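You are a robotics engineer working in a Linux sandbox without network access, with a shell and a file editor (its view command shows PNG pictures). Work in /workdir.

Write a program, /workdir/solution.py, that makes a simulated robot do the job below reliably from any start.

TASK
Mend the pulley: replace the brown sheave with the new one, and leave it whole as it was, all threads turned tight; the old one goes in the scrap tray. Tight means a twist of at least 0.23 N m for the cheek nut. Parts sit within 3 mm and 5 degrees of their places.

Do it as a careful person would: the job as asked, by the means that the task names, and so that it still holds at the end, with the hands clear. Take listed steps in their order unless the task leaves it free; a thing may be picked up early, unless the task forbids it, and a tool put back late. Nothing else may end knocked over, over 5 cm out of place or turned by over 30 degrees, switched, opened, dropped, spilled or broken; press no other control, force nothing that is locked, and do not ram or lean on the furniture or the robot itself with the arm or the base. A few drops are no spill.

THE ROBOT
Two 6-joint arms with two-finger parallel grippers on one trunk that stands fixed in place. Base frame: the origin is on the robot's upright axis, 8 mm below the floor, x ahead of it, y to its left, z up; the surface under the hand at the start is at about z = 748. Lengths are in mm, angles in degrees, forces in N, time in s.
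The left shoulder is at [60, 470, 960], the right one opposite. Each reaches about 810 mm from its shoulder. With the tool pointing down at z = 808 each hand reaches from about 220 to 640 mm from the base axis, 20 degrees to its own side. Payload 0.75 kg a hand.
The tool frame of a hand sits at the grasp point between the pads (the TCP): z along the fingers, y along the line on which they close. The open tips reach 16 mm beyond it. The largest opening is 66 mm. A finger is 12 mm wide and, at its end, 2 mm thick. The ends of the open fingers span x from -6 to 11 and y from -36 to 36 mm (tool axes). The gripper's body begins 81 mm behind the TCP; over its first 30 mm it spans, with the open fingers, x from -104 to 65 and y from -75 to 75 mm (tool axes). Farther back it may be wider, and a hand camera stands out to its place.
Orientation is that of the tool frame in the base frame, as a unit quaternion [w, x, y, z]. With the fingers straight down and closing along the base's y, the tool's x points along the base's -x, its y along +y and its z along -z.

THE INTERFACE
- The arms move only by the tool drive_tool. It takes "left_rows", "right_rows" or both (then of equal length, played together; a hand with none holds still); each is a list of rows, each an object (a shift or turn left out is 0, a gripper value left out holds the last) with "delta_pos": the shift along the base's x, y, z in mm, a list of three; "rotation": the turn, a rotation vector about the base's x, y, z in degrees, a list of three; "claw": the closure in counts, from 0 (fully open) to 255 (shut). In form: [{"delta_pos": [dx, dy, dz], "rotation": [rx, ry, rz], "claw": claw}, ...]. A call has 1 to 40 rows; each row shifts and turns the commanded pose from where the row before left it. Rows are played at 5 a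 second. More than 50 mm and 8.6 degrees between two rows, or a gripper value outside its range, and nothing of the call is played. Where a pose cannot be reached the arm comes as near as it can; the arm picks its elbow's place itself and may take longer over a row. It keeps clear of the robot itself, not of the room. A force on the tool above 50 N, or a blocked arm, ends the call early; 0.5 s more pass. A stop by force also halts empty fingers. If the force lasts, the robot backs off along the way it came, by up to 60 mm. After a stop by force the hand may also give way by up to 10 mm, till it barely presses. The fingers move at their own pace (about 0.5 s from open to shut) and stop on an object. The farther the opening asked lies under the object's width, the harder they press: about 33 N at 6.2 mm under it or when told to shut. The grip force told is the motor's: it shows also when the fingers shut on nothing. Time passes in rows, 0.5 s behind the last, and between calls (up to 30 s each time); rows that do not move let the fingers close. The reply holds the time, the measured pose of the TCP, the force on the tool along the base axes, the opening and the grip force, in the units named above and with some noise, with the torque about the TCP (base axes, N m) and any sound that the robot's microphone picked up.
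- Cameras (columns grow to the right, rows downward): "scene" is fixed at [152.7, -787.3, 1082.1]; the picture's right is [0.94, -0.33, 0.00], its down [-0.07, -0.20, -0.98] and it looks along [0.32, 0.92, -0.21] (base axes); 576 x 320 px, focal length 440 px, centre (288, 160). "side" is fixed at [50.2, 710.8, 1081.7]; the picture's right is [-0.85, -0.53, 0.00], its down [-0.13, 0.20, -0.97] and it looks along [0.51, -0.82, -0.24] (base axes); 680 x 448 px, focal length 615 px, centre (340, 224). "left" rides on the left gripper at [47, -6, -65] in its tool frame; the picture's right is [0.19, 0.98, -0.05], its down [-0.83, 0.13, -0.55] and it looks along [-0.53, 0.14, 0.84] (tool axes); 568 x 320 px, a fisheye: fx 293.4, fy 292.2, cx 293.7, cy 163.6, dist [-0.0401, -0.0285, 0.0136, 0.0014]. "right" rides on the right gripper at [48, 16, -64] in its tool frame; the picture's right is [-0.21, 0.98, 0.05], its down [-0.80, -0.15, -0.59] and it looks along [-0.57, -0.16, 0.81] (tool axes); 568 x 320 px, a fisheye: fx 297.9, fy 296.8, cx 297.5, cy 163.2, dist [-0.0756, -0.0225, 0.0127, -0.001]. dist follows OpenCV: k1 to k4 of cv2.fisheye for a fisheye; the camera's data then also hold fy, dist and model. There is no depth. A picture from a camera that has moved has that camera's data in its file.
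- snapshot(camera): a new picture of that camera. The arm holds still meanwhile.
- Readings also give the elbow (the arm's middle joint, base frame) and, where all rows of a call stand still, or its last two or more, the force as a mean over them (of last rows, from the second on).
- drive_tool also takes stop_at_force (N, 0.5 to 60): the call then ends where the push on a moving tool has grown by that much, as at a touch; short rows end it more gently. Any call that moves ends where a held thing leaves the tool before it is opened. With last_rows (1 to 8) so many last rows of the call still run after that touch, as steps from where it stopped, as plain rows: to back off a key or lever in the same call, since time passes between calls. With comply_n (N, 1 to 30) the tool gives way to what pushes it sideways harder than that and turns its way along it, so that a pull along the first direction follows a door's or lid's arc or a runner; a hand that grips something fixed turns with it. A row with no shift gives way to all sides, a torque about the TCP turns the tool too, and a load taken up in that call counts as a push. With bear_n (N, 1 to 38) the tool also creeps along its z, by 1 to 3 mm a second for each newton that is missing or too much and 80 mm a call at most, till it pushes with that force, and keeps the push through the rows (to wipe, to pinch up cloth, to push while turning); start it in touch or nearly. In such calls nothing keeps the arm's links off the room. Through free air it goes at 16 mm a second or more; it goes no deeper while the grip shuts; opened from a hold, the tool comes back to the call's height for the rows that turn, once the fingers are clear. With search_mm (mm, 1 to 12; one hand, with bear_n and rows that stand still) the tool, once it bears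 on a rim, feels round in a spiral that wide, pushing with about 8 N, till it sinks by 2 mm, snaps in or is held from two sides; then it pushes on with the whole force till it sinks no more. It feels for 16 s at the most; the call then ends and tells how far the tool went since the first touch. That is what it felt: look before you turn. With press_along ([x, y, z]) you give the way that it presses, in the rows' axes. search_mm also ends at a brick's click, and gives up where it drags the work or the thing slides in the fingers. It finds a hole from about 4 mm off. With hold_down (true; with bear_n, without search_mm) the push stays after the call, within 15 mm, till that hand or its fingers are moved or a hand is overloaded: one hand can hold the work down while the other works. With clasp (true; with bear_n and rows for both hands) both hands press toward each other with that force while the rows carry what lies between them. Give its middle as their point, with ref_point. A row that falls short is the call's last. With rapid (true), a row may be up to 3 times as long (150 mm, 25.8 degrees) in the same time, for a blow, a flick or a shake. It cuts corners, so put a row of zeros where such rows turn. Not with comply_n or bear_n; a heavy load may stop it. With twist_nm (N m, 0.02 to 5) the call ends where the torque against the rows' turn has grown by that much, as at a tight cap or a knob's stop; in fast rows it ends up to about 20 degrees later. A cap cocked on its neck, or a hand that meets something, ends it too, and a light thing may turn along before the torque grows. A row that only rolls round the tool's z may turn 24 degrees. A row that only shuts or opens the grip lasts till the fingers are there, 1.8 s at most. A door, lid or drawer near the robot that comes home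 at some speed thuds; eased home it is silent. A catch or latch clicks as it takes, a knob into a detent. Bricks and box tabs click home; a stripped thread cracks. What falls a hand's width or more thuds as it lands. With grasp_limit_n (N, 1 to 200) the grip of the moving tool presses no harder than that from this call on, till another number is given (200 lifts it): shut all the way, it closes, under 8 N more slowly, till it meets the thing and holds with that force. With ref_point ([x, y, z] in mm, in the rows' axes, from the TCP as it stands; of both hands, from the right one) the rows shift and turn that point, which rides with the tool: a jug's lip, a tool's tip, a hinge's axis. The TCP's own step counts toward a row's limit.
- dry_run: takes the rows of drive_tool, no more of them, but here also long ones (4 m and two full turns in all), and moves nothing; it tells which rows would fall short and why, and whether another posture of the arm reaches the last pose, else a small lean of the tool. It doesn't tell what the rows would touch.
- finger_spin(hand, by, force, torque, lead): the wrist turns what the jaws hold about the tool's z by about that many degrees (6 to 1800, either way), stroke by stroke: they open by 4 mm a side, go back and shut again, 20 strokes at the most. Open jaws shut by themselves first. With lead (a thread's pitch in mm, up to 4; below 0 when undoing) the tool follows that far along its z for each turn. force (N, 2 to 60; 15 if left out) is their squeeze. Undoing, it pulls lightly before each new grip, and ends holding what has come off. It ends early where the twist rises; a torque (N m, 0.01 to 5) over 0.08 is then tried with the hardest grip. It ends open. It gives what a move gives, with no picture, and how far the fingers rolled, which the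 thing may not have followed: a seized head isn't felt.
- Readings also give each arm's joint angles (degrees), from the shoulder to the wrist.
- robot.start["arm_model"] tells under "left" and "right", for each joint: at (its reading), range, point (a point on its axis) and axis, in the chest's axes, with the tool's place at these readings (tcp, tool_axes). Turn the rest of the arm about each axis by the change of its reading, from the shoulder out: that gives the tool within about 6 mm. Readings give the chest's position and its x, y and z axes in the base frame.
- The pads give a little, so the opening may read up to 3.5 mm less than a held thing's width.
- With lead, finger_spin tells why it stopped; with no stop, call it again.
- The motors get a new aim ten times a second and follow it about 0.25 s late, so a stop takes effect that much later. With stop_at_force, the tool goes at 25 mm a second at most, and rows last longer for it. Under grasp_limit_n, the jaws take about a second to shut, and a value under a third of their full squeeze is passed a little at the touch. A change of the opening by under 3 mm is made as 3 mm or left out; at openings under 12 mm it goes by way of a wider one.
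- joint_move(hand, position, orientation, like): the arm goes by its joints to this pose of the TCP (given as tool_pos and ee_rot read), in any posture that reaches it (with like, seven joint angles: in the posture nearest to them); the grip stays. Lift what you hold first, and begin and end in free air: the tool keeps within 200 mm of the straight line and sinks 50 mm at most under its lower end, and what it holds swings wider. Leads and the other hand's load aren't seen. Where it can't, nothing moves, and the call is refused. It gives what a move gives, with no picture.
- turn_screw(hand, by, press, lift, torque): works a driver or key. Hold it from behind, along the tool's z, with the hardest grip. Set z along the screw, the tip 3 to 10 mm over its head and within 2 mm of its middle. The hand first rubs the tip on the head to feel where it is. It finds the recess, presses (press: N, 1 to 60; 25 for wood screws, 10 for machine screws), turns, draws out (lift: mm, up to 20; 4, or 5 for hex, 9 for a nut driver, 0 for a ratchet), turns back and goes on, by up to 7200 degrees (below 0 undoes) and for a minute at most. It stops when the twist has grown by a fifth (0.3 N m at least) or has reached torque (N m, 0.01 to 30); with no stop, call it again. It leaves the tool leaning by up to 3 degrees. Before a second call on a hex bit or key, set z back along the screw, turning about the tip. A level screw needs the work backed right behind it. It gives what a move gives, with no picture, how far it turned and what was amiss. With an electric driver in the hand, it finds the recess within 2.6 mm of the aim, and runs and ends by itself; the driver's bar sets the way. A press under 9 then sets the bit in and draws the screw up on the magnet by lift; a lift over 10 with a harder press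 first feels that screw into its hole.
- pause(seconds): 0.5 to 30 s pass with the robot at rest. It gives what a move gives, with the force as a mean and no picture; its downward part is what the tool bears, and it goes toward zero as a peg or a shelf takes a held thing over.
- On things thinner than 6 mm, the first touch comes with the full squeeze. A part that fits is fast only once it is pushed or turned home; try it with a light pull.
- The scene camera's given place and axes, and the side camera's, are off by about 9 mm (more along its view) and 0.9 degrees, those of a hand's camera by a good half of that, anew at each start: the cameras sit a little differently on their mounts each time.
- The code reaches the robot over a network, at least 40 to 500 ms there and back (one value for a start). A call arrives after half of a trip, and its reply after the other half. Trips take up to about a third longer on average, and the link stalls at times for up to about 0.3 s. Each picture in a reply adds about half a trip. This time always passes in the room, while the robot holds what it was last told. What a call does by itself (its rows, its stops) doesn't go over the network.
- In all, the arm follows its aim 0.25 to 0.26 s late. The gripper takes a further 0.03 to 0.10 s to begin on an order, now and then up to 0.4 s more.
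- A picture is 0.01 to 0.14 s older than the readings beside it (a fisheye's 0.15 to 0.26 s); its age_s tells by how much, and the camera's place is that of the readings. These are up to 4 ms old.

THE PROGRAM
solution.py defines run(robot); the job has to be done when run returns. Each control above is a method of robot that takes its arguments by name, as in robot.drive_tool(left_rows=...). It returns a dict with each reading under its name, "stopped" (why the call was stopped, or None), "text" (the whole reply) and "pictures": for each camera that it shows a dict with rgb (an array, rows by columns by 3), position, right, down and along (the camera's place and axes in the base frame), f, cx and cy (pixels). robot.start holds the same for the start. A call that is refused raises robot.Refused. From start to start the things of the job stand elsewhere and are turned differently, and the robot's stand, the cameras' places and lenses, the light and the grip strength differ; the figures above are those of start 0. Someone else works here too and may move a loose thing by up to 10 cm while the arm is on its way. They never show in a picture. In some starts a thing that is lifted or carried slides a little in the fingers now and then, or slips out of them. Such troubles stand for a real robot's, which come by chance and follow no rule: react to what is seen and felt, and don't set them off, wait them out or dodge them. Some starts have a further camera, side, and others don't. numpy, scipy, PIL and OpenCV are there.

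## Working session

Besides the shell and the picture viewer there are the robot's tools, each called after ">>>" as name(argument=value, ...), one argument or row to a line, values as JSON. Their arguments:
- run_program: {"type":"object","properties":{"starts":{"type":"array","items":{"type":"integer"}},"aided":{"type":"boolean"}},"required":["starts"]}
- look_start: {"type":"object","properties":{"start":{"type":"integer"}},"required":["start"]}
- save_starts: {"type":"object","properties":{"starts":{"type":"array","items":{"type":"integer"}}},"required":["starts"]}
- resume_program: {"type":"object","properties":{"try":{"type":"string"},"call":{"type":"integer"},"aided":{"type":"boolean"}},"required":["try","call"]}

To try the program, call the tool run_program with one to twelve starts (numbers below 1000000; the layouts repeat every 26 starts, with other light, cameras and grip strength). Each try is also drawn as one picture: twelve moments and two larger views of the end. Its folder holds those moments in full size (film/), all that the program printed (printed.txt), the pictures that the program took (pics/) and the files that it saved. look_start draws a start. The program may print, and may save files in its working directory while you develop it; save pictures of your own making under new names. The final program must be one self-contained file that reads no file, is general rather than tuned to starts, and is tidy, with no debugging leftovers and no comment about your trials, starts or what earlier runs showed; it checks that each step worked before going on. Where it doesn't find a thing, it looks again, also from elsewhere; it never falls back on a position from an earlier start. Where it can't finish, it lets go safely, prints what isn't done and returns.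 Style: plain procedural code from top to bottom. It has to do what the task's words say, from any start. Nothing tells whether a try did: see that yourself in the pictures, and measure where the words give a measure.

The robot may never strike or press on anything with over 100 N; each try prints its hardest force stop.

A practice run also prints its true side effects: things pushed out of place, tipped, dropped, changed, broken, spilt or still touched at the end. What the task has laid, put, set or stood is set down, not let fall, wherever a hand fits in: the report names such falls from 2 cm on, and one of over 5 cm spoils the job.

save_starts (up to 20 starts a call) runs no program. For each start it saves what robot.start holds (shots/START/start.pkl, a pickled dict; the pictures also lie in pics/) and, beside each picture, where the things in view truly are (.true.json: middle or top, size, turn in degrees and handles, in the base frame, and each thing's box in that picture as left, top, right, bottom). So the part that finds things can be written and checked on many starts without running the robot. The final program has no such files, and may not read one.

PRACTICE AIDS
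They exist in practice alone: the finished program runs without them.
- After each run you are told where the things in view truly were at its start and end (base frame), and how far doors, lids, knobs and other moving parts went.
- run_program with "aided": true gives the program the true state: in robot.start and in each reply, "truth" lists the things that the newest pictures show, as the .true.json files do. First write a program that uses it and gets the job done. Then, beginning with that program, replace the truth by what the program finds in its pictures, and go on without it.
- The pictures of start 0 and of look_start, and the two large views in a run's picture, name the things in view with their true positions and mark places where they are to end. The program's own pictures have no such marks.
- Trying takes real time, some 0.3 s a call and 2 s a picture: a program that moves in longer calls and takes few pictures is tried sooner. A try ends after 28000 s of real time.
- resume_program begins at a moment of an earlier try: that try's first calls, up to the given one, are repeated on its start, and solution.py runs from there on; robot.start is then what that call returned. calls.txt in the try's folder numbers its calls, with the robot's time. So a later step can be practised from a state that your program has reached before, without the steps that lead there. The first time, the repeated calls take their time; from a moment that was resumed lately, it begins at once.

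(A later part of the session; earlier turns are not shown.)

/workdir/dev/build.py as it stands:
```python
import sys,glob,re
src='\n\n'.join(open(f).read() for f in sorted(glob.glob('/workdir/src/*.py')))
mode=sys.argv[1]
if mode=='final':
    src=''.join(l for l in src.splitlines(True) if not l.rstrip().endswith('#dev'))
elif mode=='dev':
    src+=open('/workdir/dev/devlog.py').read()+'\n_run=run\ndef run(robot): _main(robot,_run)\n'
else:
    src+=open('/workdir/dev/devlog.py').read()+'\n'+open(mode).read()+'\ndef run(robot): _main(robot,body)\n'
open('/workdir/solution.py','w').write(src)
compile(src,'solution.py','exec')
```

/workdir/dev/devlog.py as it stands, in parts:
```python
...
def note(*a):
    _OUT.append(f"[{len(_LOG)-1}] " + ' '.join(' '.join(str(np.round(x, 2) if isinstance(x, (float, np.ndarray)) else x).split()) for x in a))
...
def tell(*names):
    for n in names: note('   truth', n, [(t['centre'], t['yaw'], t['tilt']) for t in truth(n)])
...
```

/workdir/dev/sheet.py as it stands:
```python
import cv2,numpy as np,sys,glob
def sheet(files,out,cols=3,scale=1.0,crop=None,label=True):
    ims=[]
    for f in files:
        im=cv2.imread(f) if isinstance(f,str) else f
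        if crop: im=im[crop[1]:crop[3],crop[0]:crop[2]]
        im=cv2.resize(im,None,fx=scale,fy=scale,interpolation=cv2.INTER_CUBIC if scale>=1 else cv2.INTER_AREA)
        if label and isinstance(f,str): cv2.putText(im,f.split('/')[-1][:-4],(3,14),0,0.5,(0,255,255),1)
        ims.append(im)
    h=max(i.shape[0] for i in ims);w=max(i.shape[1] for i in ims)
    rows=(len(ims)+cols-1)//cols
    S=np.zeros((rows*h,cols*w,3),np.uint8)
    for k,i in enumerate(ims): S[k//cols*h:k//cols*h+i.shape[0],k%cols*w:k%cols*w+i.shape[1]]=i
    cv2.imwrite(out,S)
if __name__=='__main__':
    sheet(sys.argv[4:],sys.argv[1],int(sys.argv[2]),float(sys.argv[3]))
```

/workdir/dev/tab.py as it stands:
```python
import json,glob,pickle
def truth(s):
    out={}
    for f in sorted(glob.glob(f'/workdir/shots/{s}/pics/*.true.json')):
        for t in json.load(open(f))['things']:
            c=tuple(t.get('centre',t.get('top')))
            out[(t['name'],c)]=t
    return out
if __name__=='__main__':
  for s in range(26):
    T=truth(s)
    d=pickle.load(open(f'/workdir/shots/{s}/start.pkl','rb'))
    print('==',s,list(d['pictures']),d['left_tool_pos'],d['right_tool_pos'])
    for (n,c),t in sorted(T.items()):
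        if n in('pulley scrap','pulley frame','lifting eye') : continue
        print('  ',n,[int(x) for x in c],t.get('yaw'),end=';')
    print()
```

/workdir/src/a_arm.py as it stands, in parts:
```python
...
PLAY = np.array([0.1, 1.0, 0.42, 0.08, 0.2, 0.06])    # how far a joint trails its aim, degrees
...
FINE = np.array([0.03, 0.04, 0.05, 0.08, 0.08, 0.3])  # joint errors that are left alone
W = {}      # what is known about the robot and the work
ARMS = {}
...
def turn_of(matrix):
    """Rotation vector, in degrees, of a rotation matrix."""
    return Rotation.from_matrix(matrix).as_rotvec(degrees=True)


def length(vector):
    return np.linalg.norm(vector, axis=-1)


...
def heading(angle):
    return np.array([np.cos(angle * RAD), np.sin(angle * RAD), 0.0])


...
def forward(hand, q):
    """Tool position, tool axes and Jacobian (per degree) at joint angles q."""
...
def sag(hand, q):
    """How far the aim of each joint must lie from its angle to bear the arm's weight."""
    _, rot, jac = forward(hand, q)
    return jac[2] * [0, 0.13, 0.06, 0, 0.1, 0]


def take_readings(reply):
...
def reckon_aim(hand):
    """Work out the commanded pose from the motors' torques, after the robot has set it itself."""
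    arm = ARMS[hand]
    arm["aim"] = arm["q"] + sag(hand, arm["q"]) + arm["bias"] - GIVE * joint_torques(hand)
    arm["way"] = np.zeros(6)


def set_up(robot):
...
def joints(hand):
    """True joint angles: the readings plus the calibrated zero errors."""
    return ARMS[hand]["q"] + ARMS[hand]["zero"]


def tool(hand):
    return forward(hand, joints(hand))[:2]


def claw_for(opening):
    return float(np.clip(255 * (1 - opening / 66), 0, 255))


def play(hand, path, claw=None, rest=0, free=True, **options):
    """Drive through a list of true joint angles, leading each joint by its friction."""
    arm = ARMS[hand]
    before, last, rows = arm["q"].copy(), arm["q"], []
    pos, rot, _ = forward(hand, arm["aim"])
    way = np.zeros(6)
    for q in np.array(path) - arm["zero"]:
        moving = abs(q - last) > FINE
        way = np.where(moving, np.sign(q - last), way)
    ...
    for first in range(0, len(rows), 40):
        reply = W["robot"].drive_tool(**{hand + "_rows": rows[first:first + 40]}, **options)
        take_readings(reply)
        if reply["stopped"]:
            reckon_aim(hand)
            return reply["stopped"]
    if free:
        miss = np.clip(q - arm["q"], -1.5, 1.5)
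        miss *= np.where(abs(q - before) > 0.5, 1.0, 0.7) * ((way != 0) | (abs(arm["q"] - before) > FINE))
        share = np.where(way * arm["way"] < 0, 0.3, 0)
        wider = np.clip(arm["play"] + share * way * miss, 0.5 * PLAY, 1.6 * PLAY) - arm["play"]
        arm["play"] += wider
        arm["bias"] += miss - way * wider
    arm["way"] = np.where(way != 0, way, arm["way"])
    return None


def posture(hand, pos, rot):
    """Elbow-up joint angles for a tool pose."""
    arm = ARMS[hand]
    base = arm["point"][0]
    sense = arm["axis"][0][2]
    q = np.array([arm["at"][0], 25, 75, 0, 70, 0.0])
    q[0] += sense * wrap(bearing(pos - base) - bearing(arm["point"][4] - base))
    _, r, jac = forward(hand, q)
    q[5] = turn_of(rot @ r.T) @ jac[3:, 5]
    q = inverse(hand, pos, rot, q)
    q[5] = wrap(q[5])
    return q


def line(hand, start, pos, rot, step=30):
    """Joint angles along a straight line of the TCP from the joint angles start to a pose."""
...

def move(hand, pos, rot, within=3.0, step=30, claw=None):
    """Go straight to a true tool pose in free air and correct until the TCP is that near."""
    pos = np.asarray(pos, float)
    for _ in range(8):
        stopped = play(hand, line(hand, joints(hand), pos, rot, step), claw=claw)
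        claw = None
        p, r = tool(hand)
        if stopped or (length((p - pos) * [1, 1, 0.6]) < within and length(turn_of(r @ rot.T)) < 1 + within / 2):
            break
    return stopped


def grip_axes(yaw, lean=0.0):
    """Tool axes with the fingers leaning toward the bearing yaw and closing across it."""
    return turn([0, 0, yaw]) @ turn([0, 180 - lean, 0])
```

View /workdir/start0/pics/000_side.png

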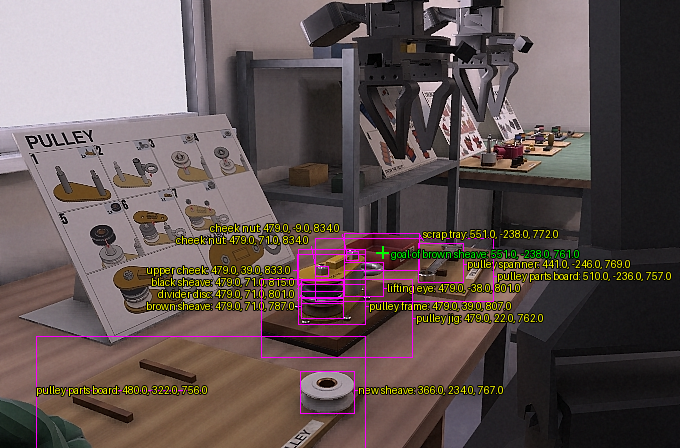

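```bash
cd /workdir && ls runs/005_start0/pics | head -60 | tr '\n' ' '; cat dev/sfm.py dev/cal1.py dev/kin.py; python3 -c "
import sys;sys.path.insert(0,'dev')
from tab import *
for k,t in truth(0).items(): print(t)
"; python3 dev/sheet.py view/a.png 2 1.3 start0/pics/000_left.png start0/pics/000_right.png $(ls runs/005_start0/pics/*left.png | sed -n '3p;10p')
```

```text
000_left.json 000_left.png 000_right.json 000_right.png 000_scene.json 000_scene.png 000_side.json 000_side.png 003_left.json 003_left.png 006_left.json 006_left.png 008_left.json 008_left.png 010_left.json 010_left.png 013_left.json 013_left.png 015_left.json 015_left.png 017_left.json 017_left.png 020_left.json 020_left.png 022_left.json 022_left.png 025_left.json 025_left.png 027_left.json 027_left.png 029_left.json 029_left.png 032_left.json 032_left.png 035_left.json 035_left.png 037_left.json 037_left.png 039_left.json 039_left.png 042_left.json 042_left.png 044_left.json 044_left.png 046_left.json 046_left.png 049_left.json 049_left.png 051_left.json 051_left.png 054_left.json 054_left.png 056_left.json 056_left.png 058_left.json 058_left.png 061_left.json 061_left.png 065_right.json 065_right.png from fit0 import *
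import sys
F=pickle.load(open('fits.pkl','rb'))
def skew(v):
    v=np.asarray(v);K=np.zeros(v.shape[:-1]+(3,3));K[...,0,1]=-v[...,2];K[...,0,2]=v[...,1];K[...,1,2]=-v[...,0];return K-np.swapaxes(K,-1,-2)
def dproj(p,X):
    return np.stack([(proj(p,X+e*1e-3)-proj(p,X-e*1e-3))/2e-3 for e in np.eye(3)],-1)
OUT={}
for key,V in F.items():
    # poses: camera in object frame
    for v in V:
        Rc,c=camframe(v['p']);v['Rr']=v['Rw'].T@Rc;v['cr']=v['Rw'].T@(c-v['tw'])
    dR=np.median([lg(v['R'].T@v['Rr'].T) for v in V],0)
    mx=np.percentile(np.array([v['p']['rgb'][...,0].astype(int)-v['p']['rgb'][...,2] for v in V[:22]]),90,axis=0)
    mask=cv2.erode((mx>25).astype(np.uint8),np.ones((13,13),np.uint8))
    sift=cv2.SIFT_create(contrastThreshold=0.015)
    for i,v in enumerate(V):
        v['Rc']=rv(dR)@v['Rr'];v['c']=np.array([32,0,0])-v['Rc']@(v['t']+v['R']@[32,0,0])
        g=cv2.cvtColor(v['p']['rgb'],cv2.COLOR_RGB2GRAY)
        k,d=sift.detectAndCompute(g,mask)
        v['uv']=np.array([a.pt for a in k])-.25;v['d']=d;v['ray']=rays(v['p'],v['uv'])
    par={}
    def find(a):
        while par.setdefault(a,a)!=a: a=par[a]
        return a
    bf=cv2.BFMatcher()
    for i,a in enumerate(V):
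        for j,b in enumerate(V[:i]):
            M=[(m.queryIdx,m.trainIdx) for m,n in bf.knnMatch(a['d'],b['d'],2) if m.distance<.7*n.distance]
            for x,y in M:
                ra=a['Rc']@a['ray'][x];rb=b['Rc']@b['ray'][y]
                ds=np.geomspace(100,900,60)[:,None]*ra+a['c']-b['c'];ds/=np.linalg.norm(ds,axis=1)[:,None]
                if (ds@rb).max()>np.cos(np.radians(1.2)): par[find((i,x))]=find((j,y))
    T={}
    for a in list(par): T.setdefault(find(a),[]).append(a)
    X=[];obs=[]
    for t in T.values():
        t=list({i:(i,x) for i,x in t}.values())
        if len(t)<4: continue
        A=np.zeros((3,3));b=np.zeros(3)
        for i,x in t:
            r=V[i]['Rc']@V[i]['ray'][x];Pm=np.eye(3)-np.outer(r,r);A+=Pm;b+=Pm@V[i]['c']
        P=np.linalg.solve(A+1e-4*np.eye(3),b+1e-4*(V[i]['c']+300*r))
        if P[2]>200 or np.linalg.norm(P)>900: continue
        for i,x in t: obs.append((i,len(X),*V[i]['uv'][x]))
        X.append(P)
    X=np.array(X);obs=np.array(obs);n=len(V)
    for it in range(25):
        sc=max(.3,4*.7**it)
        H=np.zeros((6*n+3*len(X),)*2);g=np.zeros(len(H));rr=[];r2=[]
        for i,v in enumerate(V):
            o=obs[obs[:,0]==i];idx=o[:,1].astype(int);R=v['Rc']
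            D=X[idx]-v['c'];Xc=D@R;r=proj(v['p'],Xc)-o[:,2:];Jp=dproj(v['p'],Xc)@R.T
            Jc=np.concatenate([Jp@skew(D)*np.pi/180,-Jp],-1);w=1/(1+(r**2).sum(1)/sc**2)/.3**2;rr+=list(np.linalg.norm(r,axis=1))
            for k in range(len(o)):
                J=np.c_[Jc[k],Jp[k]];ii=np.r_[6*i:6*i+6,6*n+3*idx[k]:6*n+3*idx[k]+3]
                H[np.ix_(ii,ii)]+=w[k]*J.T@J;g[ii]+=w[k]*J.T@r[k]
            if len(v['P'])>60:
                ctr=np.c_[np.clip(v['P'][:,0],0,80),0*v['P'][:,:2]]
                far=((v['P']-ctr)*(v['c']-v['P'])).sum(1)<0
                D=v['P'][far]-v['c'];Xc=D@R;r=((proj(v['p'],Xc)-v['q'][far])*v['n'][far]).sum(1);Jp=dproj(v['p'],Xc)@R.T
                J=np.einsum('ni,nij->nj',v['n'][far],np.concatenate([Jp@skew(D)*np.pi/180,-Jp],-1));w=1/(1+r**2/sc**2)/.3**2;r2+=list(abs(r))
                H[6*i:6*i+6,6*i:6*i+6]+=J.T@(J*w[:,None]);g[6*i:6*i+6]+=J.T@(w*r)
        d=-np.linalg.solve(H+np.diag(np.r_[np.ones(6*n)*.05,np.ones(3*len(X))*1e-3]),g)
        for i,v in enumerate(V): v['Rc']=rv(d[6*i:6*i+3])@v['Rc'];v['c']=v['c']+d[6*i+3:6*i+6]
        X+=d[6*n:].reshape(-1,3)
    print(key,len(X),len(obs),np.median(rr).round(2),np.median(r2).round(2),flush=True)
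    C=np.linalg.inv(H+np.eye(len(H))*1e-5)
    OUT[key]=[dict(Rc=v['Rc'],c=v['c'],r=v['r'],p=v['p'],Rw=v['Rw'],tw=v['tw'],start=v['start'],sd=np.sqrt(np.diag(C)[6*i:6*i+6])) for i,v in enumerate(V)]
pickle.dump(OUT,open('sfm.pkl','wb'))
from fing0 import *
import sys
O=pickle.load(open('sfm.pkl','rb'));G,FX=pickle.load(open('fing.pkl','rb'))
def grav(m,q):
    p,R,J=fk(m,q);com=p-R[:,2]*110
    return np.array([-(J[2,i]*180/np.pi+np.cross(J[3:,i],com-p)[2]) for i in range(6)])/np.array([1,500,300,90,90,1e9])
for (run,h),V in O.items():
    s=int(run.split('start')[1]);st=V[0]['start'];R0,t0=mount(st,h);fx=FX[(s,h)];m=model(st,h)
    for v in V:
        Rc,c=camframe(v['p']);Rr=Rc@R0.T;pr=c-Rr@t0
        v['q']=ik(m,pr,Rr,rq(v['r'],h));v['g']=grav(m,v['q'])
    for sag in(1e-3,):
      def res(x,raw=False):
        out=[]
        for v in V:
            p,R,J=fk(m,v['q']+x[:6]+v['g']*x[18:24])
            Rc=R@rv(x[6:9])@R0;c=p+R@(t0+x[9:12])
            Rw=rv(x[12:15])@v['Rw'];tw=v['tw']+x[15:18]
            Rs=Rw@v['Rc'];cs=Rw@v['c']+tw
            out.append(np.r_[lg(Rs@Rc.T),cs-c+(Rs-Rc)[:,2]*90])
        out=np.array(out)
        if raw: return out
        return np.r_[(out/[.07,.07,.07,.2,.2,.2]).ravel(),x[:6]/3,x[6:9]/.6,x[9:11]/5,(x[11]-fx[5])/3,x[12:15]/[.15,.15,.3],x[15:18]/.4,x[18:]/sag]
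      o=least_squares(res,np.zeros(24));x=o.x
      print(run,h,'off',x[:6].round(1),'mnt',x[6:9].round(1),(x[9:12]-fx[3:]+(rv(x[6:9])-rv(fx[:3]))@(np.array([5,0,16])-t0)).round(1),'obj',x[12:18].round(1),'sag',x[19:23].round(1),'rms',res(x,True).std(0).round(2))
import numpy as np
from scipy.spatial.transform import Rotation as Ro
np.set_printoptions(suppress=True,linewidth=220)
IDX=[0,1,3,4,5,6]
def rv(v): return Ro.from_rotvec(v,degrees=True).as_matrix()
def lg(R): return Ro.from_matrix(R).as_rotvec(degrees=True)
def model(start,h):
    m=start['arm_model'][h]
    c=np.array([0,0,960.])
    return dict(at=np.array(m['at'])[IDX],pt=np.array(m['point'])[IDX]+c,ax=np.array(m['axis'])[IDX],tcp=np.array(m['tcp'])+c,R=Ro.from_matrix(np.array(m['tool_axes']).T).as_matrix(),rng=np.array(m['range'])[IDX])
def fk(m,q):
    R=np.eye(3);t=np.zeros(3);A=[];P=[]
    for i in range(6):
        a=m['ax'][i]/np.linalg.norm(m['ax'][i])
        A.append(R@a);P.append(R@m['pt'][i]+t)
        Q=rv(a*(q[i]-m['at'][i]))
        t=t+R@(m['pt'][i]-Q@m['pt'][i]);R=R@Q
    p=R@m['tcp']+t
    A=np.array(A);P=np.array(P)
    J=np.vstack([np.cross(A,p-P).T*np.pi/180,A.T])
    return p,R@m['R'],J
def ik(m,p,R,q):
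    q=np.array(q,float)
    for i in range(50):
        p0,R0,J=fk(m,q)
        e=np.r_[p-p0,lg(R@R0.T)]
        d=np.linalg.solve(J.T@J+1e-4*np.eye(6),J.T@e)
        q+=d*min(1,10/max(abs(d).max(),1e-9))
        if abs(e).max()<1e-3: break
    return q
def rpose(r,h):
    q=r[h+'_ee_rot'];return np.array(r[h+'_tool_pos'],float),Ro.from_quat([q[1],q[2],q[3],q[0]]).as_matrix()
def rq(r,h): return np.array(r[h+'_joint angles'])[IDX]
def tau(m,r,h):
    p,R,J=fk(m,rq(r,h))
    F=np.array(r.get(h+'_mean force',r[h+'_wrist_force']));T=np.array(r[h+'_torque'])
    return J[:3].T@F*180/np.pi/1000+J[3:].T@T
{'name': 'new sheave', 'centre': [366.0, 234.0, 767.0], 'size': [56.0, 56.0, 20.0], 'yaw': 169.0, 'tilt': 0, 'foot_top_z': [757.0, 777.0], 'box': [300, 371, 354, 413]}
{'name': 'divider disc', 'centre': [479.0, 71.0, 801.0], 'size': [56.0, 56.0, 8.0], 'yaw': -90.0, 'tilt': 0, 'foot_top_z': [797.0, 805.0], 'box': [301, 291, 343, 303]}
{'name': 'black sheave', 'centre': [479.0, 71.0, 815.0], 'size': [56.0, 56.0, 20.0], 'yaw': -90.0, 'tilt': 0, 'foot_top_z': [805.0, 825.0], 'box': [301, 280, 343, 298]}
{'name': 'lifting eye', 'centre': [479.0, -38.0, 801.0], 'size': [83.0, 54.0, 48.0], 'yaw': -90.0, 'tilt': 0, 'foot_top_z': [776.0, 825.0], 'box': [344, 262, 383, 296]}
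{'name': 'upper cheek', 'centre': [479.0, 39.0, 833.0], 'size': [131.0, 66.0, 15.0], 'yaw': -90.0, 'tilt': 0, 'foot_top_z': [826.0, 841.0], 'box': [297, 254, 365, 284]}
{'name': 'cheek nut', 'centre': [479.0, 71.0, 834.0], 'size': [17.0, 20.0, 8.0], 'yaw': -90.0, 'tilt': 0, 'foot_top_z': [830.0, 838.0], 'box': [315, 266, 328, 276]}
{'name': 'cheek nut', 'centre': [479.0, -9.0, 834.0], 'size': [17.0, 20.0, 8.0], 'yaw': -90.0, 'tilt': 0, 'foot_top_z': [830.0, 838.0], 'box': [346, 251, 358, 260]}
{'name': 'brown sheave', 'centre': [479.0, 71.0, 787.0], 'size': [56.0, 56.0, 20.0], 'yaw': -90.0, 'tilt': 0, 'foot_top_z': [777.0, 797.0], 'box': [301, 297, 343, 318]}
{'name': 'pulley scrap', 'top': [551.0, -238.0, 761.0], 'size': [114.0, 94.0], 'yaw': -89.0}
{'name': 'pulley frame', 'centre': [479.0, 39.0, 807.0], 'size': [131.0, 66.0, 70.0], 'yaw': -90.0, 'tilt': 0, 'foot_top_z': [772.0, 842.0], 'box': [298, 249, 365, 324]}
{'name': 'pulley spanner', 'centre': [441.0, -246.0, 769.0], 'size': [215.0, 39.0, 11.0], 'yaw': -81.0, 'tilt': 2, 'foot_top_z': [763.0, 776.0], 'handles': [[440.0, -247.0, 769.0]], 'box': [418, 243, 463, 282]}
{'name': 'pulley jig', 'centre': [479.0, 22.0, 762.0], 'size': [215.0, 120.0, 29.0], 'yaw': -90.0, 'tilt': 0, 'foot_top_z': [748.0, 777.0], 'box': [261, 279, 412, 357]}
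{'name': 'pulley parts board', 'centre': [510.0, -236.0, 757.0], 'size': [250.0, 280.0, 19.0], 'yaw': -81.0, 'tilt': 0, 'foot_top_z': [748.0, 767.0], 'box': [315, 238, 493, 301]}
{'name': 'pulley parts board', 'centre': [480.0, 322.0, 756.0], 'size': [250.0, 280.0, 17.0], 'yaw': -88.0, 'tilt': 0, 'foot_top_z': [748.0, 765.0], 'box': [36, 336, 365, 448]}
{'name': 'scrap tray', 'centre': [551.0, -238.0, 772.0], 'size': [120.0, 100.0, 30.0], 'yaw': -89.0, 'tilt': 0, 'foot_top_z': [757.0, 787.0], 'box': [344, 233, 419, 270]}
```

View /workdir/view/a.png

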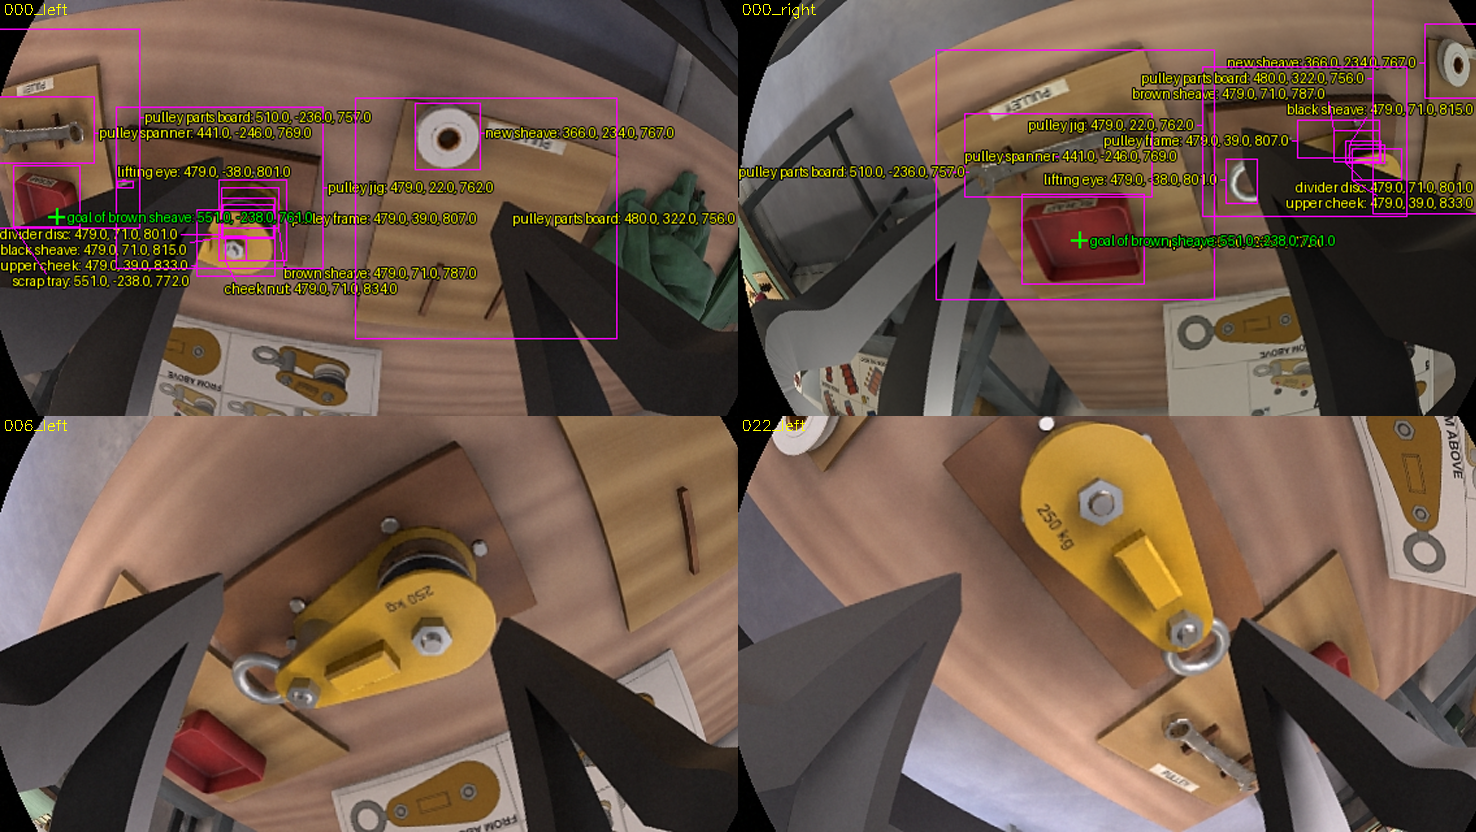

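```bash
cd /workdir/dev && cat >> cal1.py <<'E'
      ZZ=globals().setdefault('ZZ',{});ZZ[(s,h)]=dict(zero=x[:6].round(3).tolist(),mount=x[6:12].round(3).tolist(),obj=(V[0]['tw']+x[15:18]).round(2).tolist(),yaw=round(float(lg(V[0]['Rw'])[2]+x[14]),2))
print(ZZ)
E
python3 cal1.py; python3 -c "
from tab import *
for s in (1,17):
  print(s,[(n,[int(x) for x in c],t.get('yaw')) for (n,c),t in sorted(truth(s).items())])
"
```

```text
005_start0 left off [-0.8 -0.3  0.3  2.3 -0.5  2.2] mnt [-0.2 -0.1 -0.1] [-1.8  0.1 -0.5] obj [-0.3  0.3  0.1  0.9 -0.8 -0.3] sag [ 0.  0. -0. -0.] rms [0.05 0.05 0.06 0.15 0.19 0.29]
005_start0 right off [-0.3 -0.1  0.5 -0.5  1.1 -0.7] mnt [-0.1 -0.6 -0.1] [-1.7  0.6  0.4] obj [ 0.5  0.2 -0.2 -1.  -1.2  0.2] sag [-0.  0. -0.  0.] rms [0.05 0.05 0.04 0.2  0.2  0.38]
005_start1 left off [-0.4 -0.1 -0.1  0.9  0.8 -2. ] mnt [-0.   0.   0.1] [-1.7  0.1 -0.3] obj [-0.5 -0.2  0.3  0.3 -0.4 -0.5] sag [ 0.  0.  0. -0.] rms [0.08 0.09 0.06 0.2  0.2  0.41]
005_start1 right off [ 0.3 -0.2 -0.1  0.4 -0.9  2.9] mnt [-0.2  0.6  0.2] [-1.8  0.4 -0.9] obj [-0.5  0.2  0.5  1.4  1.8 -0. ] sag [ 0. -0.  0. -0.] rms [0.07 0.07 0.05 0.18 0.23 0.46]
005_start17 left off [-0.3 -0.3  0.4  0.7  0.1  0.7] mnt [ 0.3 -0.2  0. ] [-1.7 -0.1 -0.3] obj [-0.5  0.1  0.4 -0.2  0.1 -0.3] sag [-0. -0. -0. -0.] rms [0.09 0.07 0.07 0.23 0.23 0.4 ]
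005_start17 right off [ 0.9  0.   0.3 -2.  -1.1 -0.9] mnt [-0.2 -0.4 -0.1] [-2.   0.2 -1.1] obj [ 0.4  0.3  0.4  0.3  0.3 -0.1] sag [ 0. -0. -0.  0.] rms [0.04 0.08 0.03 0.17 0.18 0.33]
{(0, 'left'): {'zero': [-0.783, -0.32, 0.29, 2.286, -0.485, 2.209], 'mount': [-0.182, -0.144, -0.076, 0.243, -1.096, 6.991], 'obj': [479.87, 70.15, 829.69], 'yaw': -89.93}, (0, 'right'): {'zero': [-0.298, -0.119, 0.46, -0.518, 1.063, -0.727], 'mount': [-0.131, -0.599, -0.056, -2.026, 1.517, 1.571], 'obj': [477.99, 69.75, 830.16], 'yaw': -90.23}, (1, 'left'): {'zero': [-0.435, -0.126, -0.14, 0.857, 0.768, -2.037], 'mount': [-0.016, 0.031, 0.069, -0.659, 1.222, -2.908], 'obj': [441.32, 36.56, 828.54], 'yaw': -70.69}, (1, 'right'): {'zero': [0.31, -0.207, -0.127, 0.416, -0.901, 2.929], 'mount': [-0.237, 0.567, 0.171, 0.066, -4.086, 1.131], 'obj': [442.42, 38.76, 828.95], 'yaw': -70.53}, (17, 'left'): {'zero': [-0.331, -0.277, 0.446, 0.677, 0.11, 0.65], 'mount': [0.318, -0.199, 0.035, -6.087, -3.216, 3.962], 'obj': [419.83, -9.88, 823.73], 'yaw': -92.61}, (17, 'right'): {'zero': [0.9, 0.049, 0.347, -2.027, -1.12, -0.939], 'mount': [-0.201, -0.387, -0.053, -7.354, -1.181, 9.616], 'obj': [420.31, -9.72, 823.86], 'yaw': -92.58}}
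1 [('black sheave', [441, 37, 814], -71.0), ('brown sheave', [441, 37, 786], -71.0), ('cheek nut', [441, 37, 833], -71.0), ('cheek nut', [467, -39, 833], -71.0), ('divider disc', [441, 37, 800], -71.0), ('leaflet', [734, 39, 879], -87.0), ('lifting eye', [477, -67, 800], -71.0), ('new sheave', [322, 237, 766], -140.0), ('pulley frame', [452, 6, 806], -71.0), ('pulley jig', [458, -10, 761], -71.0), ('pulley parts board', [430, -299, 756], -84.0), ('pulley parts board', [438, 251, 755], -87.0), ('pulley scrap', [462, -272, 760], 20.0), ('pulley spanner', [360, -306, 768], -84.0), ('scrap tray', [462, -272, 771], 20.0), ('upper cheek', [452, 6, 832], -71.0)]
17 [('black sheave', [420, -10, 809], -93.0), ('brown sheave', [420, -10, 781], -93.0), ('cheek nut', [416, -90, 831], -164.0), ('cheek nut', [420, -10, 829], 82.0), ('divider disc', [420, -10, 795], -93.0), ('green work t-shirt', [434, 482, 783], None), ('lifting eye', [415, -119, 795], -93.0), ('new sheave', [331, 116, 761], 87.0), ('pulley frame', [419, -42, 801], -93.0), ('pulley jig', [418, -59, 756], -93.0), ('pulley parts board', [420, -344, 751], -90.0), ('pulley parts board', [438, 202, 750], -94.0), ('pulley scrap', [481, -342, 755], 147.0), ('pulley spanner', [350, -345, 764], -90.0), ('scrap tray', [481, -342, 766], 147.0), ('upper cheek', [419, -42, 827], -93.0)]
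```

```bash
cd /workdir && sed -i 's/np.where(abs(q - before) > 0.5, 1.0, 0.7)/np.where(abs(q - before) > 0.5, 0.7, 0.5)/' src/a_arm.py && cat > dev/t2.py <<'E'
def body(robot):
    set_up(robot);h='left';ARMS[h]['zero']=np.array([-0.435, -0.126, -0.14, 0.857, 0.768, -2.037])
    P=np.array([441.32, 36.56, 828.7]);R=grip_axes(-41)
    def st(s):
        p,r=tool(h);note(s,p-P,turn_of(r@R.T),'F',ARMS[h]['force'],'T',ARMS[h]['torque'],'op',ARMS[h]['opening'],W['reply']['clock'])
        robot.snapshot(camera=h);tell('cheek nut')
    move(h,P+[0,0,90],R,claw=claw_for(30));st('above')
    move(h,P+[0,0,35],R,.5);st('near')
    move(h,P+[0,0,18],R,.5,step=6);st('down')
    for i in range(4):
        r=robot.finger_spin(hand=h,by=-900,lead=-1.5,force=30);take_readings(r);note(r['text'][:400]);st('spin')
        if ARMS[h]['opening']<19: break
    reckon_aim(h)
    p,r=tool(h);move(h,p+[0,0,25],r,step=8);st('lift')
    robot.snapshot(camera='scene');robot.snapshot(camera='right')
E
python3 dev/build.py dev/t2.py
```

```text
(no output)
```

>>> run_program(
  starts=[1],
  aided=true,
)

```text
start 1: the program ran to its end; ended at 53 s after 24 calls; force stops 1, the hardest at 50 N; side effects: wj pulley nut1 is still touched; wj pulley nut1 was turned back after it was tightened; picture: runs/008_start1/film.png
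truly, at the start (base frame, mm): new sheave middle [322.0, 237.0, 766.0], turned -140.0 degrees; divider disc middle [441.0, 37.0, 800.0], turned -71.0 degrees; black sheave middle [441.0, 37.0, 814.0], turned -71.0 degrees; lifting eye middle [477.0, -67.0, 800.0], turned -71.0 degrees; upper cheek middle [452.0, 6.0, 832.0], turned -71.0 degrees; cheek nut middle [441.0, 37.0, 833.0], turned -71.0 degrees; cheek nut middle [467.0, -39.0, 833.0], turned -71.0 degrees; brown sheave middle [441.0, 37.0, 786.0], turned -71.0 degrees; pulley scrap top [462.0, -272.0, 760.0], turned 20.0 degrees; pulley frame middle [452.0, 6.0, 806.0], turned -71.0 degrees; pulley spanner middle [360.0, -306.0, 768.0], turned -84.0 degrees; scrap tray middle [462.0, -272.0, 771.0], turned 20.0 degrees; pulley jig middle [458.0, -10.0, 761.0], turned -71.0 degrees; pulley parts board middle [430.0, -299.0, 756.0], turned -84.0 degrees; pulley parts board middle [438.0, 251.0, 755.0], turned -87.0 degrees; leaflet middle [734.0, 39.0, 879.0], turned -87.0 degrees
truly, at the end (base frame, mm): new sheave middle [322.0, 237.0, 766.0], turned -140.0 degrees; divider disc middle [437.0, 43.0, 815.0], turned -69.0 degrees; black sheave middle [438.0, 41.0, 829.0], turned -69.0 degrees; lifting eye middle [475.0, -58.0, 797.0], turned -69.0 degrees; upper cheek middle [451.0, 9.0, 842.0], turned -69.0 degrees; cheek nut middle [440.0, 39.0, 848.0], turned 72.0 degrees; cheek nut middle [468.0, -35.0, 835.0], turned -69.0 degrees; brown sheave middle [435.0, 45.0, 801.0], turned -69.0 degrees; pulley scrap top [462.0, -272.0, 760.0], turned 20.0 degrees; pulley frame middle [449.0, 12.0, 815.0], turned -69.0 degrees; pulley jig middle [457.0, -10.0, 761.0], turned -71.0 degrees; pulley parts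 board middle [438.0, 251.0, 755.0], turned -87.0 degrees; pulley spanner middle [360.0, -306.0, 768.0], turned -84.0 degrees; scrap tray middle [462.0, -272.0, 771.0], turned 20.0 degrees; leaflet middle [734.0, 39.0, 879.0], turned -87.0 degrees; pulley parts board middle [430.0, -299.0, 756.0], turned -84.0 degrees
```

```bash
cd /workdir && cat runs/$(ls runs | tail -1)/out.txt
```

```text
[3] above [-0.79 0.99 87.99] [0.54 0.53 0.16] F [ 20.4 -22.3 0.8] T [-0.01 0.14 0. ] op 30.0 3.8
[4] truth cheek nut [([441.0, 37.0, 833.0], -71.0, 0), ([467.0, -39.0, 833.0], -71.0, 0)]
[12] near [-0.92 0.11 33.18] [ 0.27 0.32 -0.19] F [-23.3 25.9 -1.4] T [-0.17 -0.3 0.02] op 30.0 11.9
[13] truth cheek nut [([441.0, 37.0, 833.0], -71.0, 0), ([467.0, -39.0, 833.0], -71.0, 0)]
[15] down [-0.35 -0.13 18.16] [-0.01 -0.06 -0.21] F [ 6.1 -5.5 -5.3] T [ 0.19 0.01 -0.04] op 30.0 14.4
[16] truth cheek nut [([441.0, 36.0, 833.0], -71.0, 0), ([468.0, -39.0, 833.0], -71.0, 0)]
[17] !! finger_spin {'stopped': 'the arm has no room for the strokes', 'fingers rolled': -143.0, 'strokes': 5}
[17] clock: 48.0 left_tool_pos: [440.5, 34.1, 845.2] left_ee_rot: [0.004, 0.891, -0.454, 0.018] left_wrist_force: [6.3, -9.2, 2.7] left_torque: [0.52, 0.02, 0.02] left_opening: 18.4 left_grasp_force: 33.1 left_joint angles: [49.0, 53.0, 0.0, 46.3, -0.4, 78.7, 175.0] left_elbow: [241.0, 262.1, 1093.0] right_tool_pos: [376.2, -182.5, 1014.0] right_ee_rot: [-0.005, -0.001, 1.0, -0.006] right_wrist_force:
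[17] spin [-0.92 -0.13 18.43] [ -1.2 1.93 165.48] F [ 6.3 -9.2 2.7] T [0.52 0.02 0.02] op 18.4 48.0
[18] truth cheek nut [([440.0, 37.0, 833.0], 70.0, 0), ([468.0, -38.0, 833.0], -70.0, 0)]
[21] !! drive_tool {'stopped': 'stopped in row 2 (left hand): the force on the tool passed its limit at 50 N (the readings are from after the stop); the commanded pose is now the measured one', 'stops so far': '1, the hardest at 50 N', 'stopped in row 2 (left hand)': 'the force on the tool passed its limit at 50 N (the readings are from after the stop); the commanded pose is now the measured one'}
[21] lift [-1.5 1.7 33.27] [ -0.1 0.99 165.85] F [ 8.5 -11.2 -0.1] T [-0.11 0.11 -0.01] op 18.4 52.2
[22] truth cheek nut [([440.0, 39.0, 848.0], 72.0, 9), ([468.0, -35.0, 835.0], -69.0, 9)]
[24] real time 82.63
```

```bash
cd /workdir && python3 -c "
import pickle
L=pickle.load(open('runs/008_start1/log.pkl','rb'))
print(L[17][2]['text'][600:]);print(L[15][2]['left_joint angles'])
"; cat runs/008_start1/calls.txt | sed -n 15,20p | cut -c1-200; python3 dev/sheet.py view/a.png 2 1.3 runs/008_start1/pics/01[368]_left.png runs/008_start1/pics/022_left.png
```

```text
 position: [0.2, 0.0, 960.0]
chest axes: [[1.0, 0.0, 0.0], [0.0, 1.0, 0.0], [0.0, 0.0, 1.0]]
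fingers rolled: -143.0
strokes: 5
stopped: the arm has no room for the strokes
[49.1, 54.9, 0.0, 42.7, -0.9, 81.9, 9.5]
15 14.4 s drive_tool
16 14.6 s snapshot
17 48.0 s finger_spin
18 48.2 s snapshot
19 49.9 s drive_tool
20 51.0 s drive_tool[ WARN:0@0.020] global loadsave.cpp:275 findDecoder imread_('runs/008_start1/pics/022_left.png'): can't open/read file: check file path/integrity
Traceback (most recent call last):
  File "/workdir/dev/sheet.py", line 16, in <module>
    sheet(sys.argv[4:],sys.argv[1],int(sys.argv[2]),float(sys.argv[3]))
    ~~~~~^^^^^^^^^^^^^^^^^^^^^^^^^^^^^^^^^^^^^^^^^^^^^^^^^^^^^^^^^^^^^^
  File "/workdir/dev/sheet.py", line 7, in sheet
    im=cv2.resize(im,None,fx=scale,fy=scale,interpolation=cv2.INTER_CUBIC if scale>=1 else cv2.INTER_AREA)
cv2.error: OpenCV(4.12.0) /io/opencv/modules/imgproc/src/resize.cpp:4208: error: (-215:Assertion failed) !ssize.empty() in function 'resize'
```

View /workdir/view/a.png

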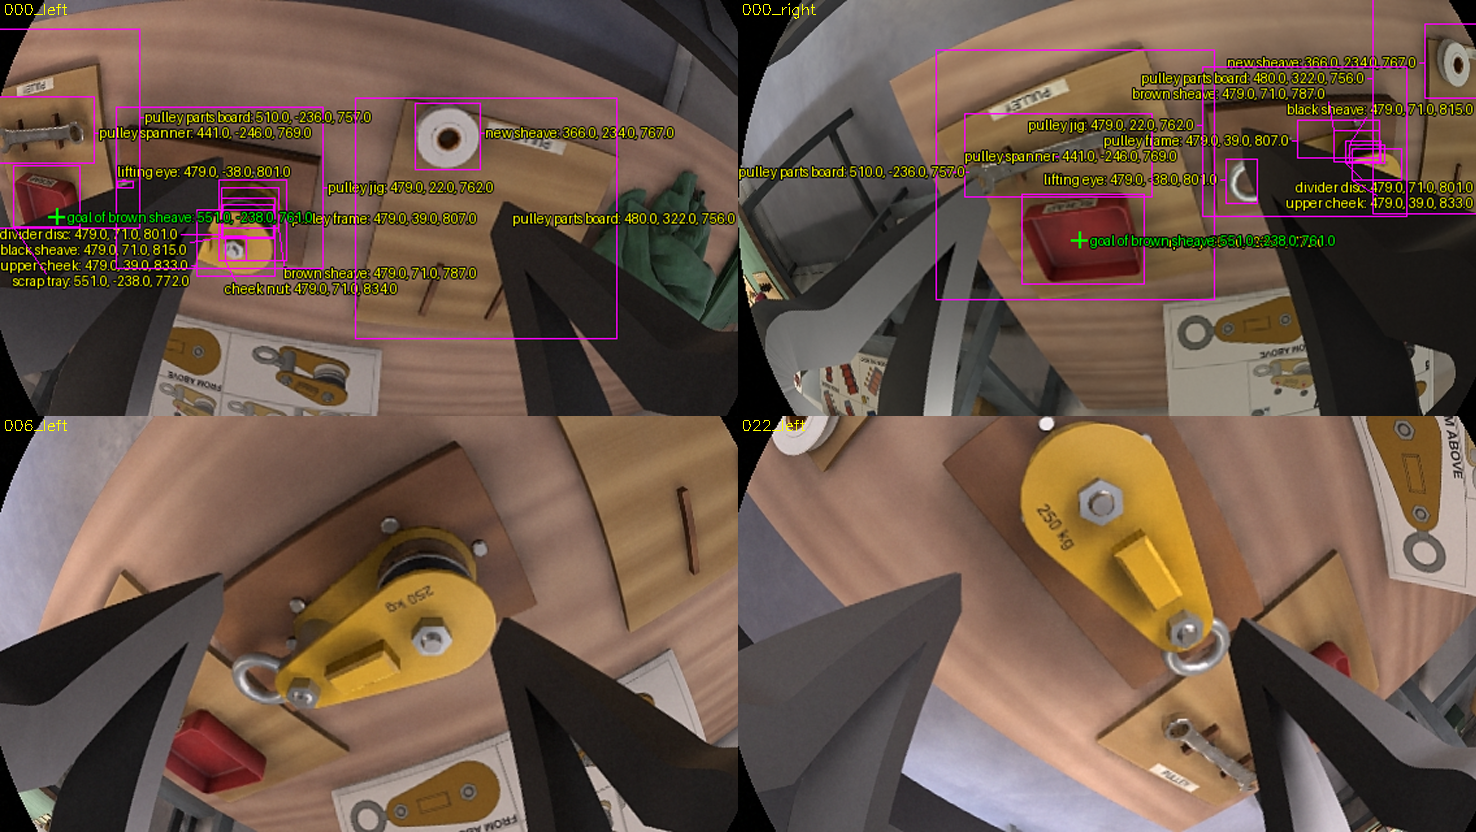

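View /workdir/runs/008_start1/film.png

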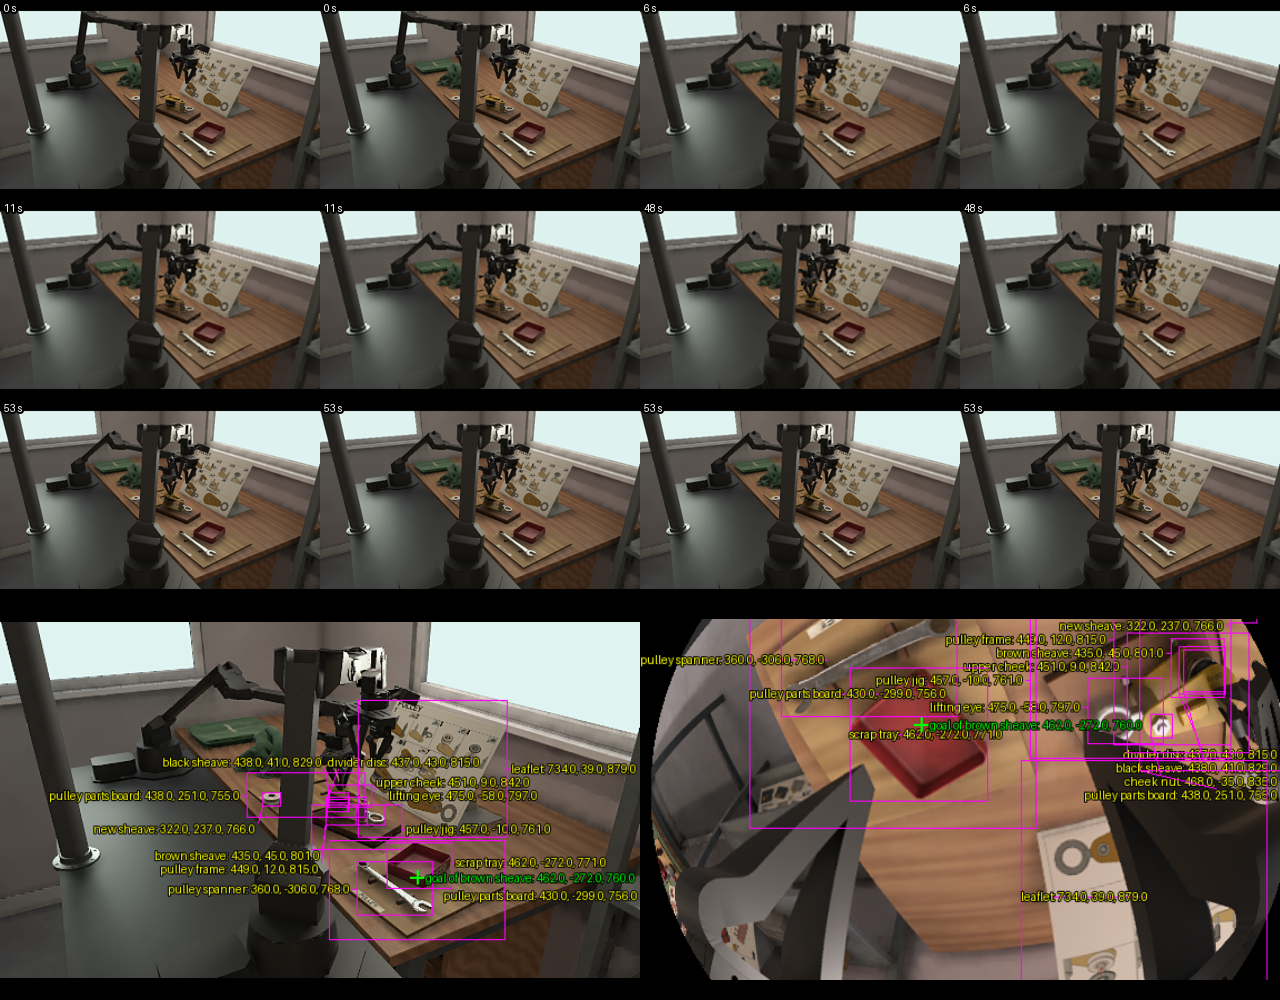

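```bash
cd /workdir && ls -l --time-style=full-iso runs/005_start*/log.pkl runs/005_start*/pics/003_left.png | cut -c30-; grep -h "real time" runs/005*/out.txt
python3 - <<'E'
s=open('src/a_arm.py').read()
a=s.index('def play(');b=s.index('def posture(')
s=s[:a]+'''def play(hand, steps, free=True, **options):
    """Drive through steps: true joint angles, jaw openings, or None for a rest.

    Each joint is led by its friction; in free air, what it misses is learnt for the next move.
    """
    arm = ARMS[hand]
    before = last = q = arm["q"]
    pos, rot, _ = forward(hand, arm["aim"])
    way, rows = np.zeros(6), []
    for step in steps:
        if np.ndim(step) == 0:
            rows.append({"delta_pos": [0, 0, 0]} if step is None else {"claw": claw_for(step)})
            continue
        q = step - arm["zero"]
        moving = abs(q - last) > FINE
        way = np.where(moving, np.sign(q - last), way)
        last = np.where(moving, q, last)
        arm["aim"] = q + sag(hand, q) + arm["bias"] + way * arm["play"]
        p, r, _ = forward(hand, arm["aim"])
        shift, twist = p - pos, turn_of(r @ rot.T)
        parts = int(max(length(shift) / 48, length(twist) / (25.5 if options.get("rapid") else 8.5))) + 1
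        rows += [{"delta_pos": (shift / parts).tolist(), "rotation": (twist / parts).tolist()}] * parts
        pos, rot = p, r
    for first in range(0, len(rows), 40):
        reply = W["robot"].drive_tool(**{hand + "_rows": rows[first:first + 40]}, **options)
        take_readings(reply)
        if reply["stopped"]:
            reckon_aim(hand)
            return reply["stopped"]
    if free:
        miss = np.clip(q - arm["q"], -1.5, 1.5)
        miss *= np.where(abs(q - before) > 0.5, 0.7, 0.5) * ((way != 0) | (abs(arm["q"] - before) > FINE))
        share = np.where(way * arm["way"] < 0, 0.3, 0)
        wider = np.clip(arm["play"] + share * way * miss, 0.5 * PLAY, 1.6 * PLAY) - arm["play"]
        arm["play"] += wider
        arm["bias"] += miss - way * wider
    arm["way"] = np.where(way != 0, way, arm["way"])
    return None


'''+s[b:]
s=s.replace('''step=30, claw=None):''','''step=30, opening=None):''').replace('''        stopped = play(hand, line(hand, joints(hand), pos, rot, step), claw=claw)
        claw = None
''','''        stopped = play(hand, jaws + line(hand, joints(hand), pos, rot, step))
        jaws = []
''').replace('''    pos = np.asarray(pos, float)
    for _ in range(8):''','''    pos = np.asarray(pos, float)
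    jaws = [] if opening is None else [opening]
    for _ in range(8):''')
open('src/a_arm.py','w').write(s)
E
cat > dev/t2.py <<'E'
def body(robot):
    set_up(robot);h='right';ARMS[h]['zero']=np.array([0.9, 0.049, 0.347, -2.027, -1.12, -0.939])
    P=np.array([420.31, -9.72, 823.86])+80*heading(-92.58);yaw=-164-90+300;R=grip_axes(yaw)
    def st(s):
        p,r=tool(h);r0=W['reply'];robot.snapshot(camera=h)
        t=min(truth('cheek nut'),key=lambda t:length(t['centre']-P))
        note(s,(p-P).round(1),turn_of(r@R.T).round(1),'F',ARMS[h]['force'],'Tz',ARMS[h]['torque'][2],'op',ARMS[h]['opening'],r0[h+'_grasp_force'],r0['clock'],'nut',(t['centre']-P).round(),t['yaw'],t['tilt'],round(_time.time()-t0))
    t0=_time.time()
    move(h,P+[0,0,90],R,opening=26);st('above')
    move(h,P+[0,0,35],grip_axes(yaw-120),.7);st('near')
    z=21.
    move(h,P+[0,0,z],grip_axes(yaw-120),.7,step=6);st('down')
    play(h,[15.],free=False);st('shut')
    for i in range(9):
        up=[posture(h,P+[0,0,z+(a+120)/240],grip_axes(yaw+a)) for a in np.linspace(-120,120,11)[1:]];z+=1
        back=[posture(h,P+[0,0,z],grip_axes(yaw+a)) for a in np.linspace(120,-120,11)[1:]]
        if i<2:
            play(h,up,free=False,rapid=True);st('turned')
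            play(h,[26.]+back+[None,15.],free=False,rapid=True);st('stroke')
        else: play(h,up+[None,26.]+back+[None,15.],free=False,rapid=True);st('stroke')
E
python3 dev/build.py dev/t2.py
```

```text
1201 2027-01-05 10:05:07.869967927 +0000 runs/005_start0/log.pkl
5189 1970-01-01 00:00:00.000000000 +0000 runs/005_start0/pics/003_left.png
9451 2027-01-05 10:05:06.402240932 +0000 runs/005_start1/log.pkl
1829 1970-01-01 00:00:00.000000000 +0000 runs/005_start1/pics/003_left.png
1556 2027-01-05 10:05:15.281968240 +0000 runs/005_start17/log.pkl
1148 1970-01-01 00:00:00.000000000 +0000 runs/005_start17/pics/003_left.pnggrep: runs/005*/out.txt: No such file or directory
```

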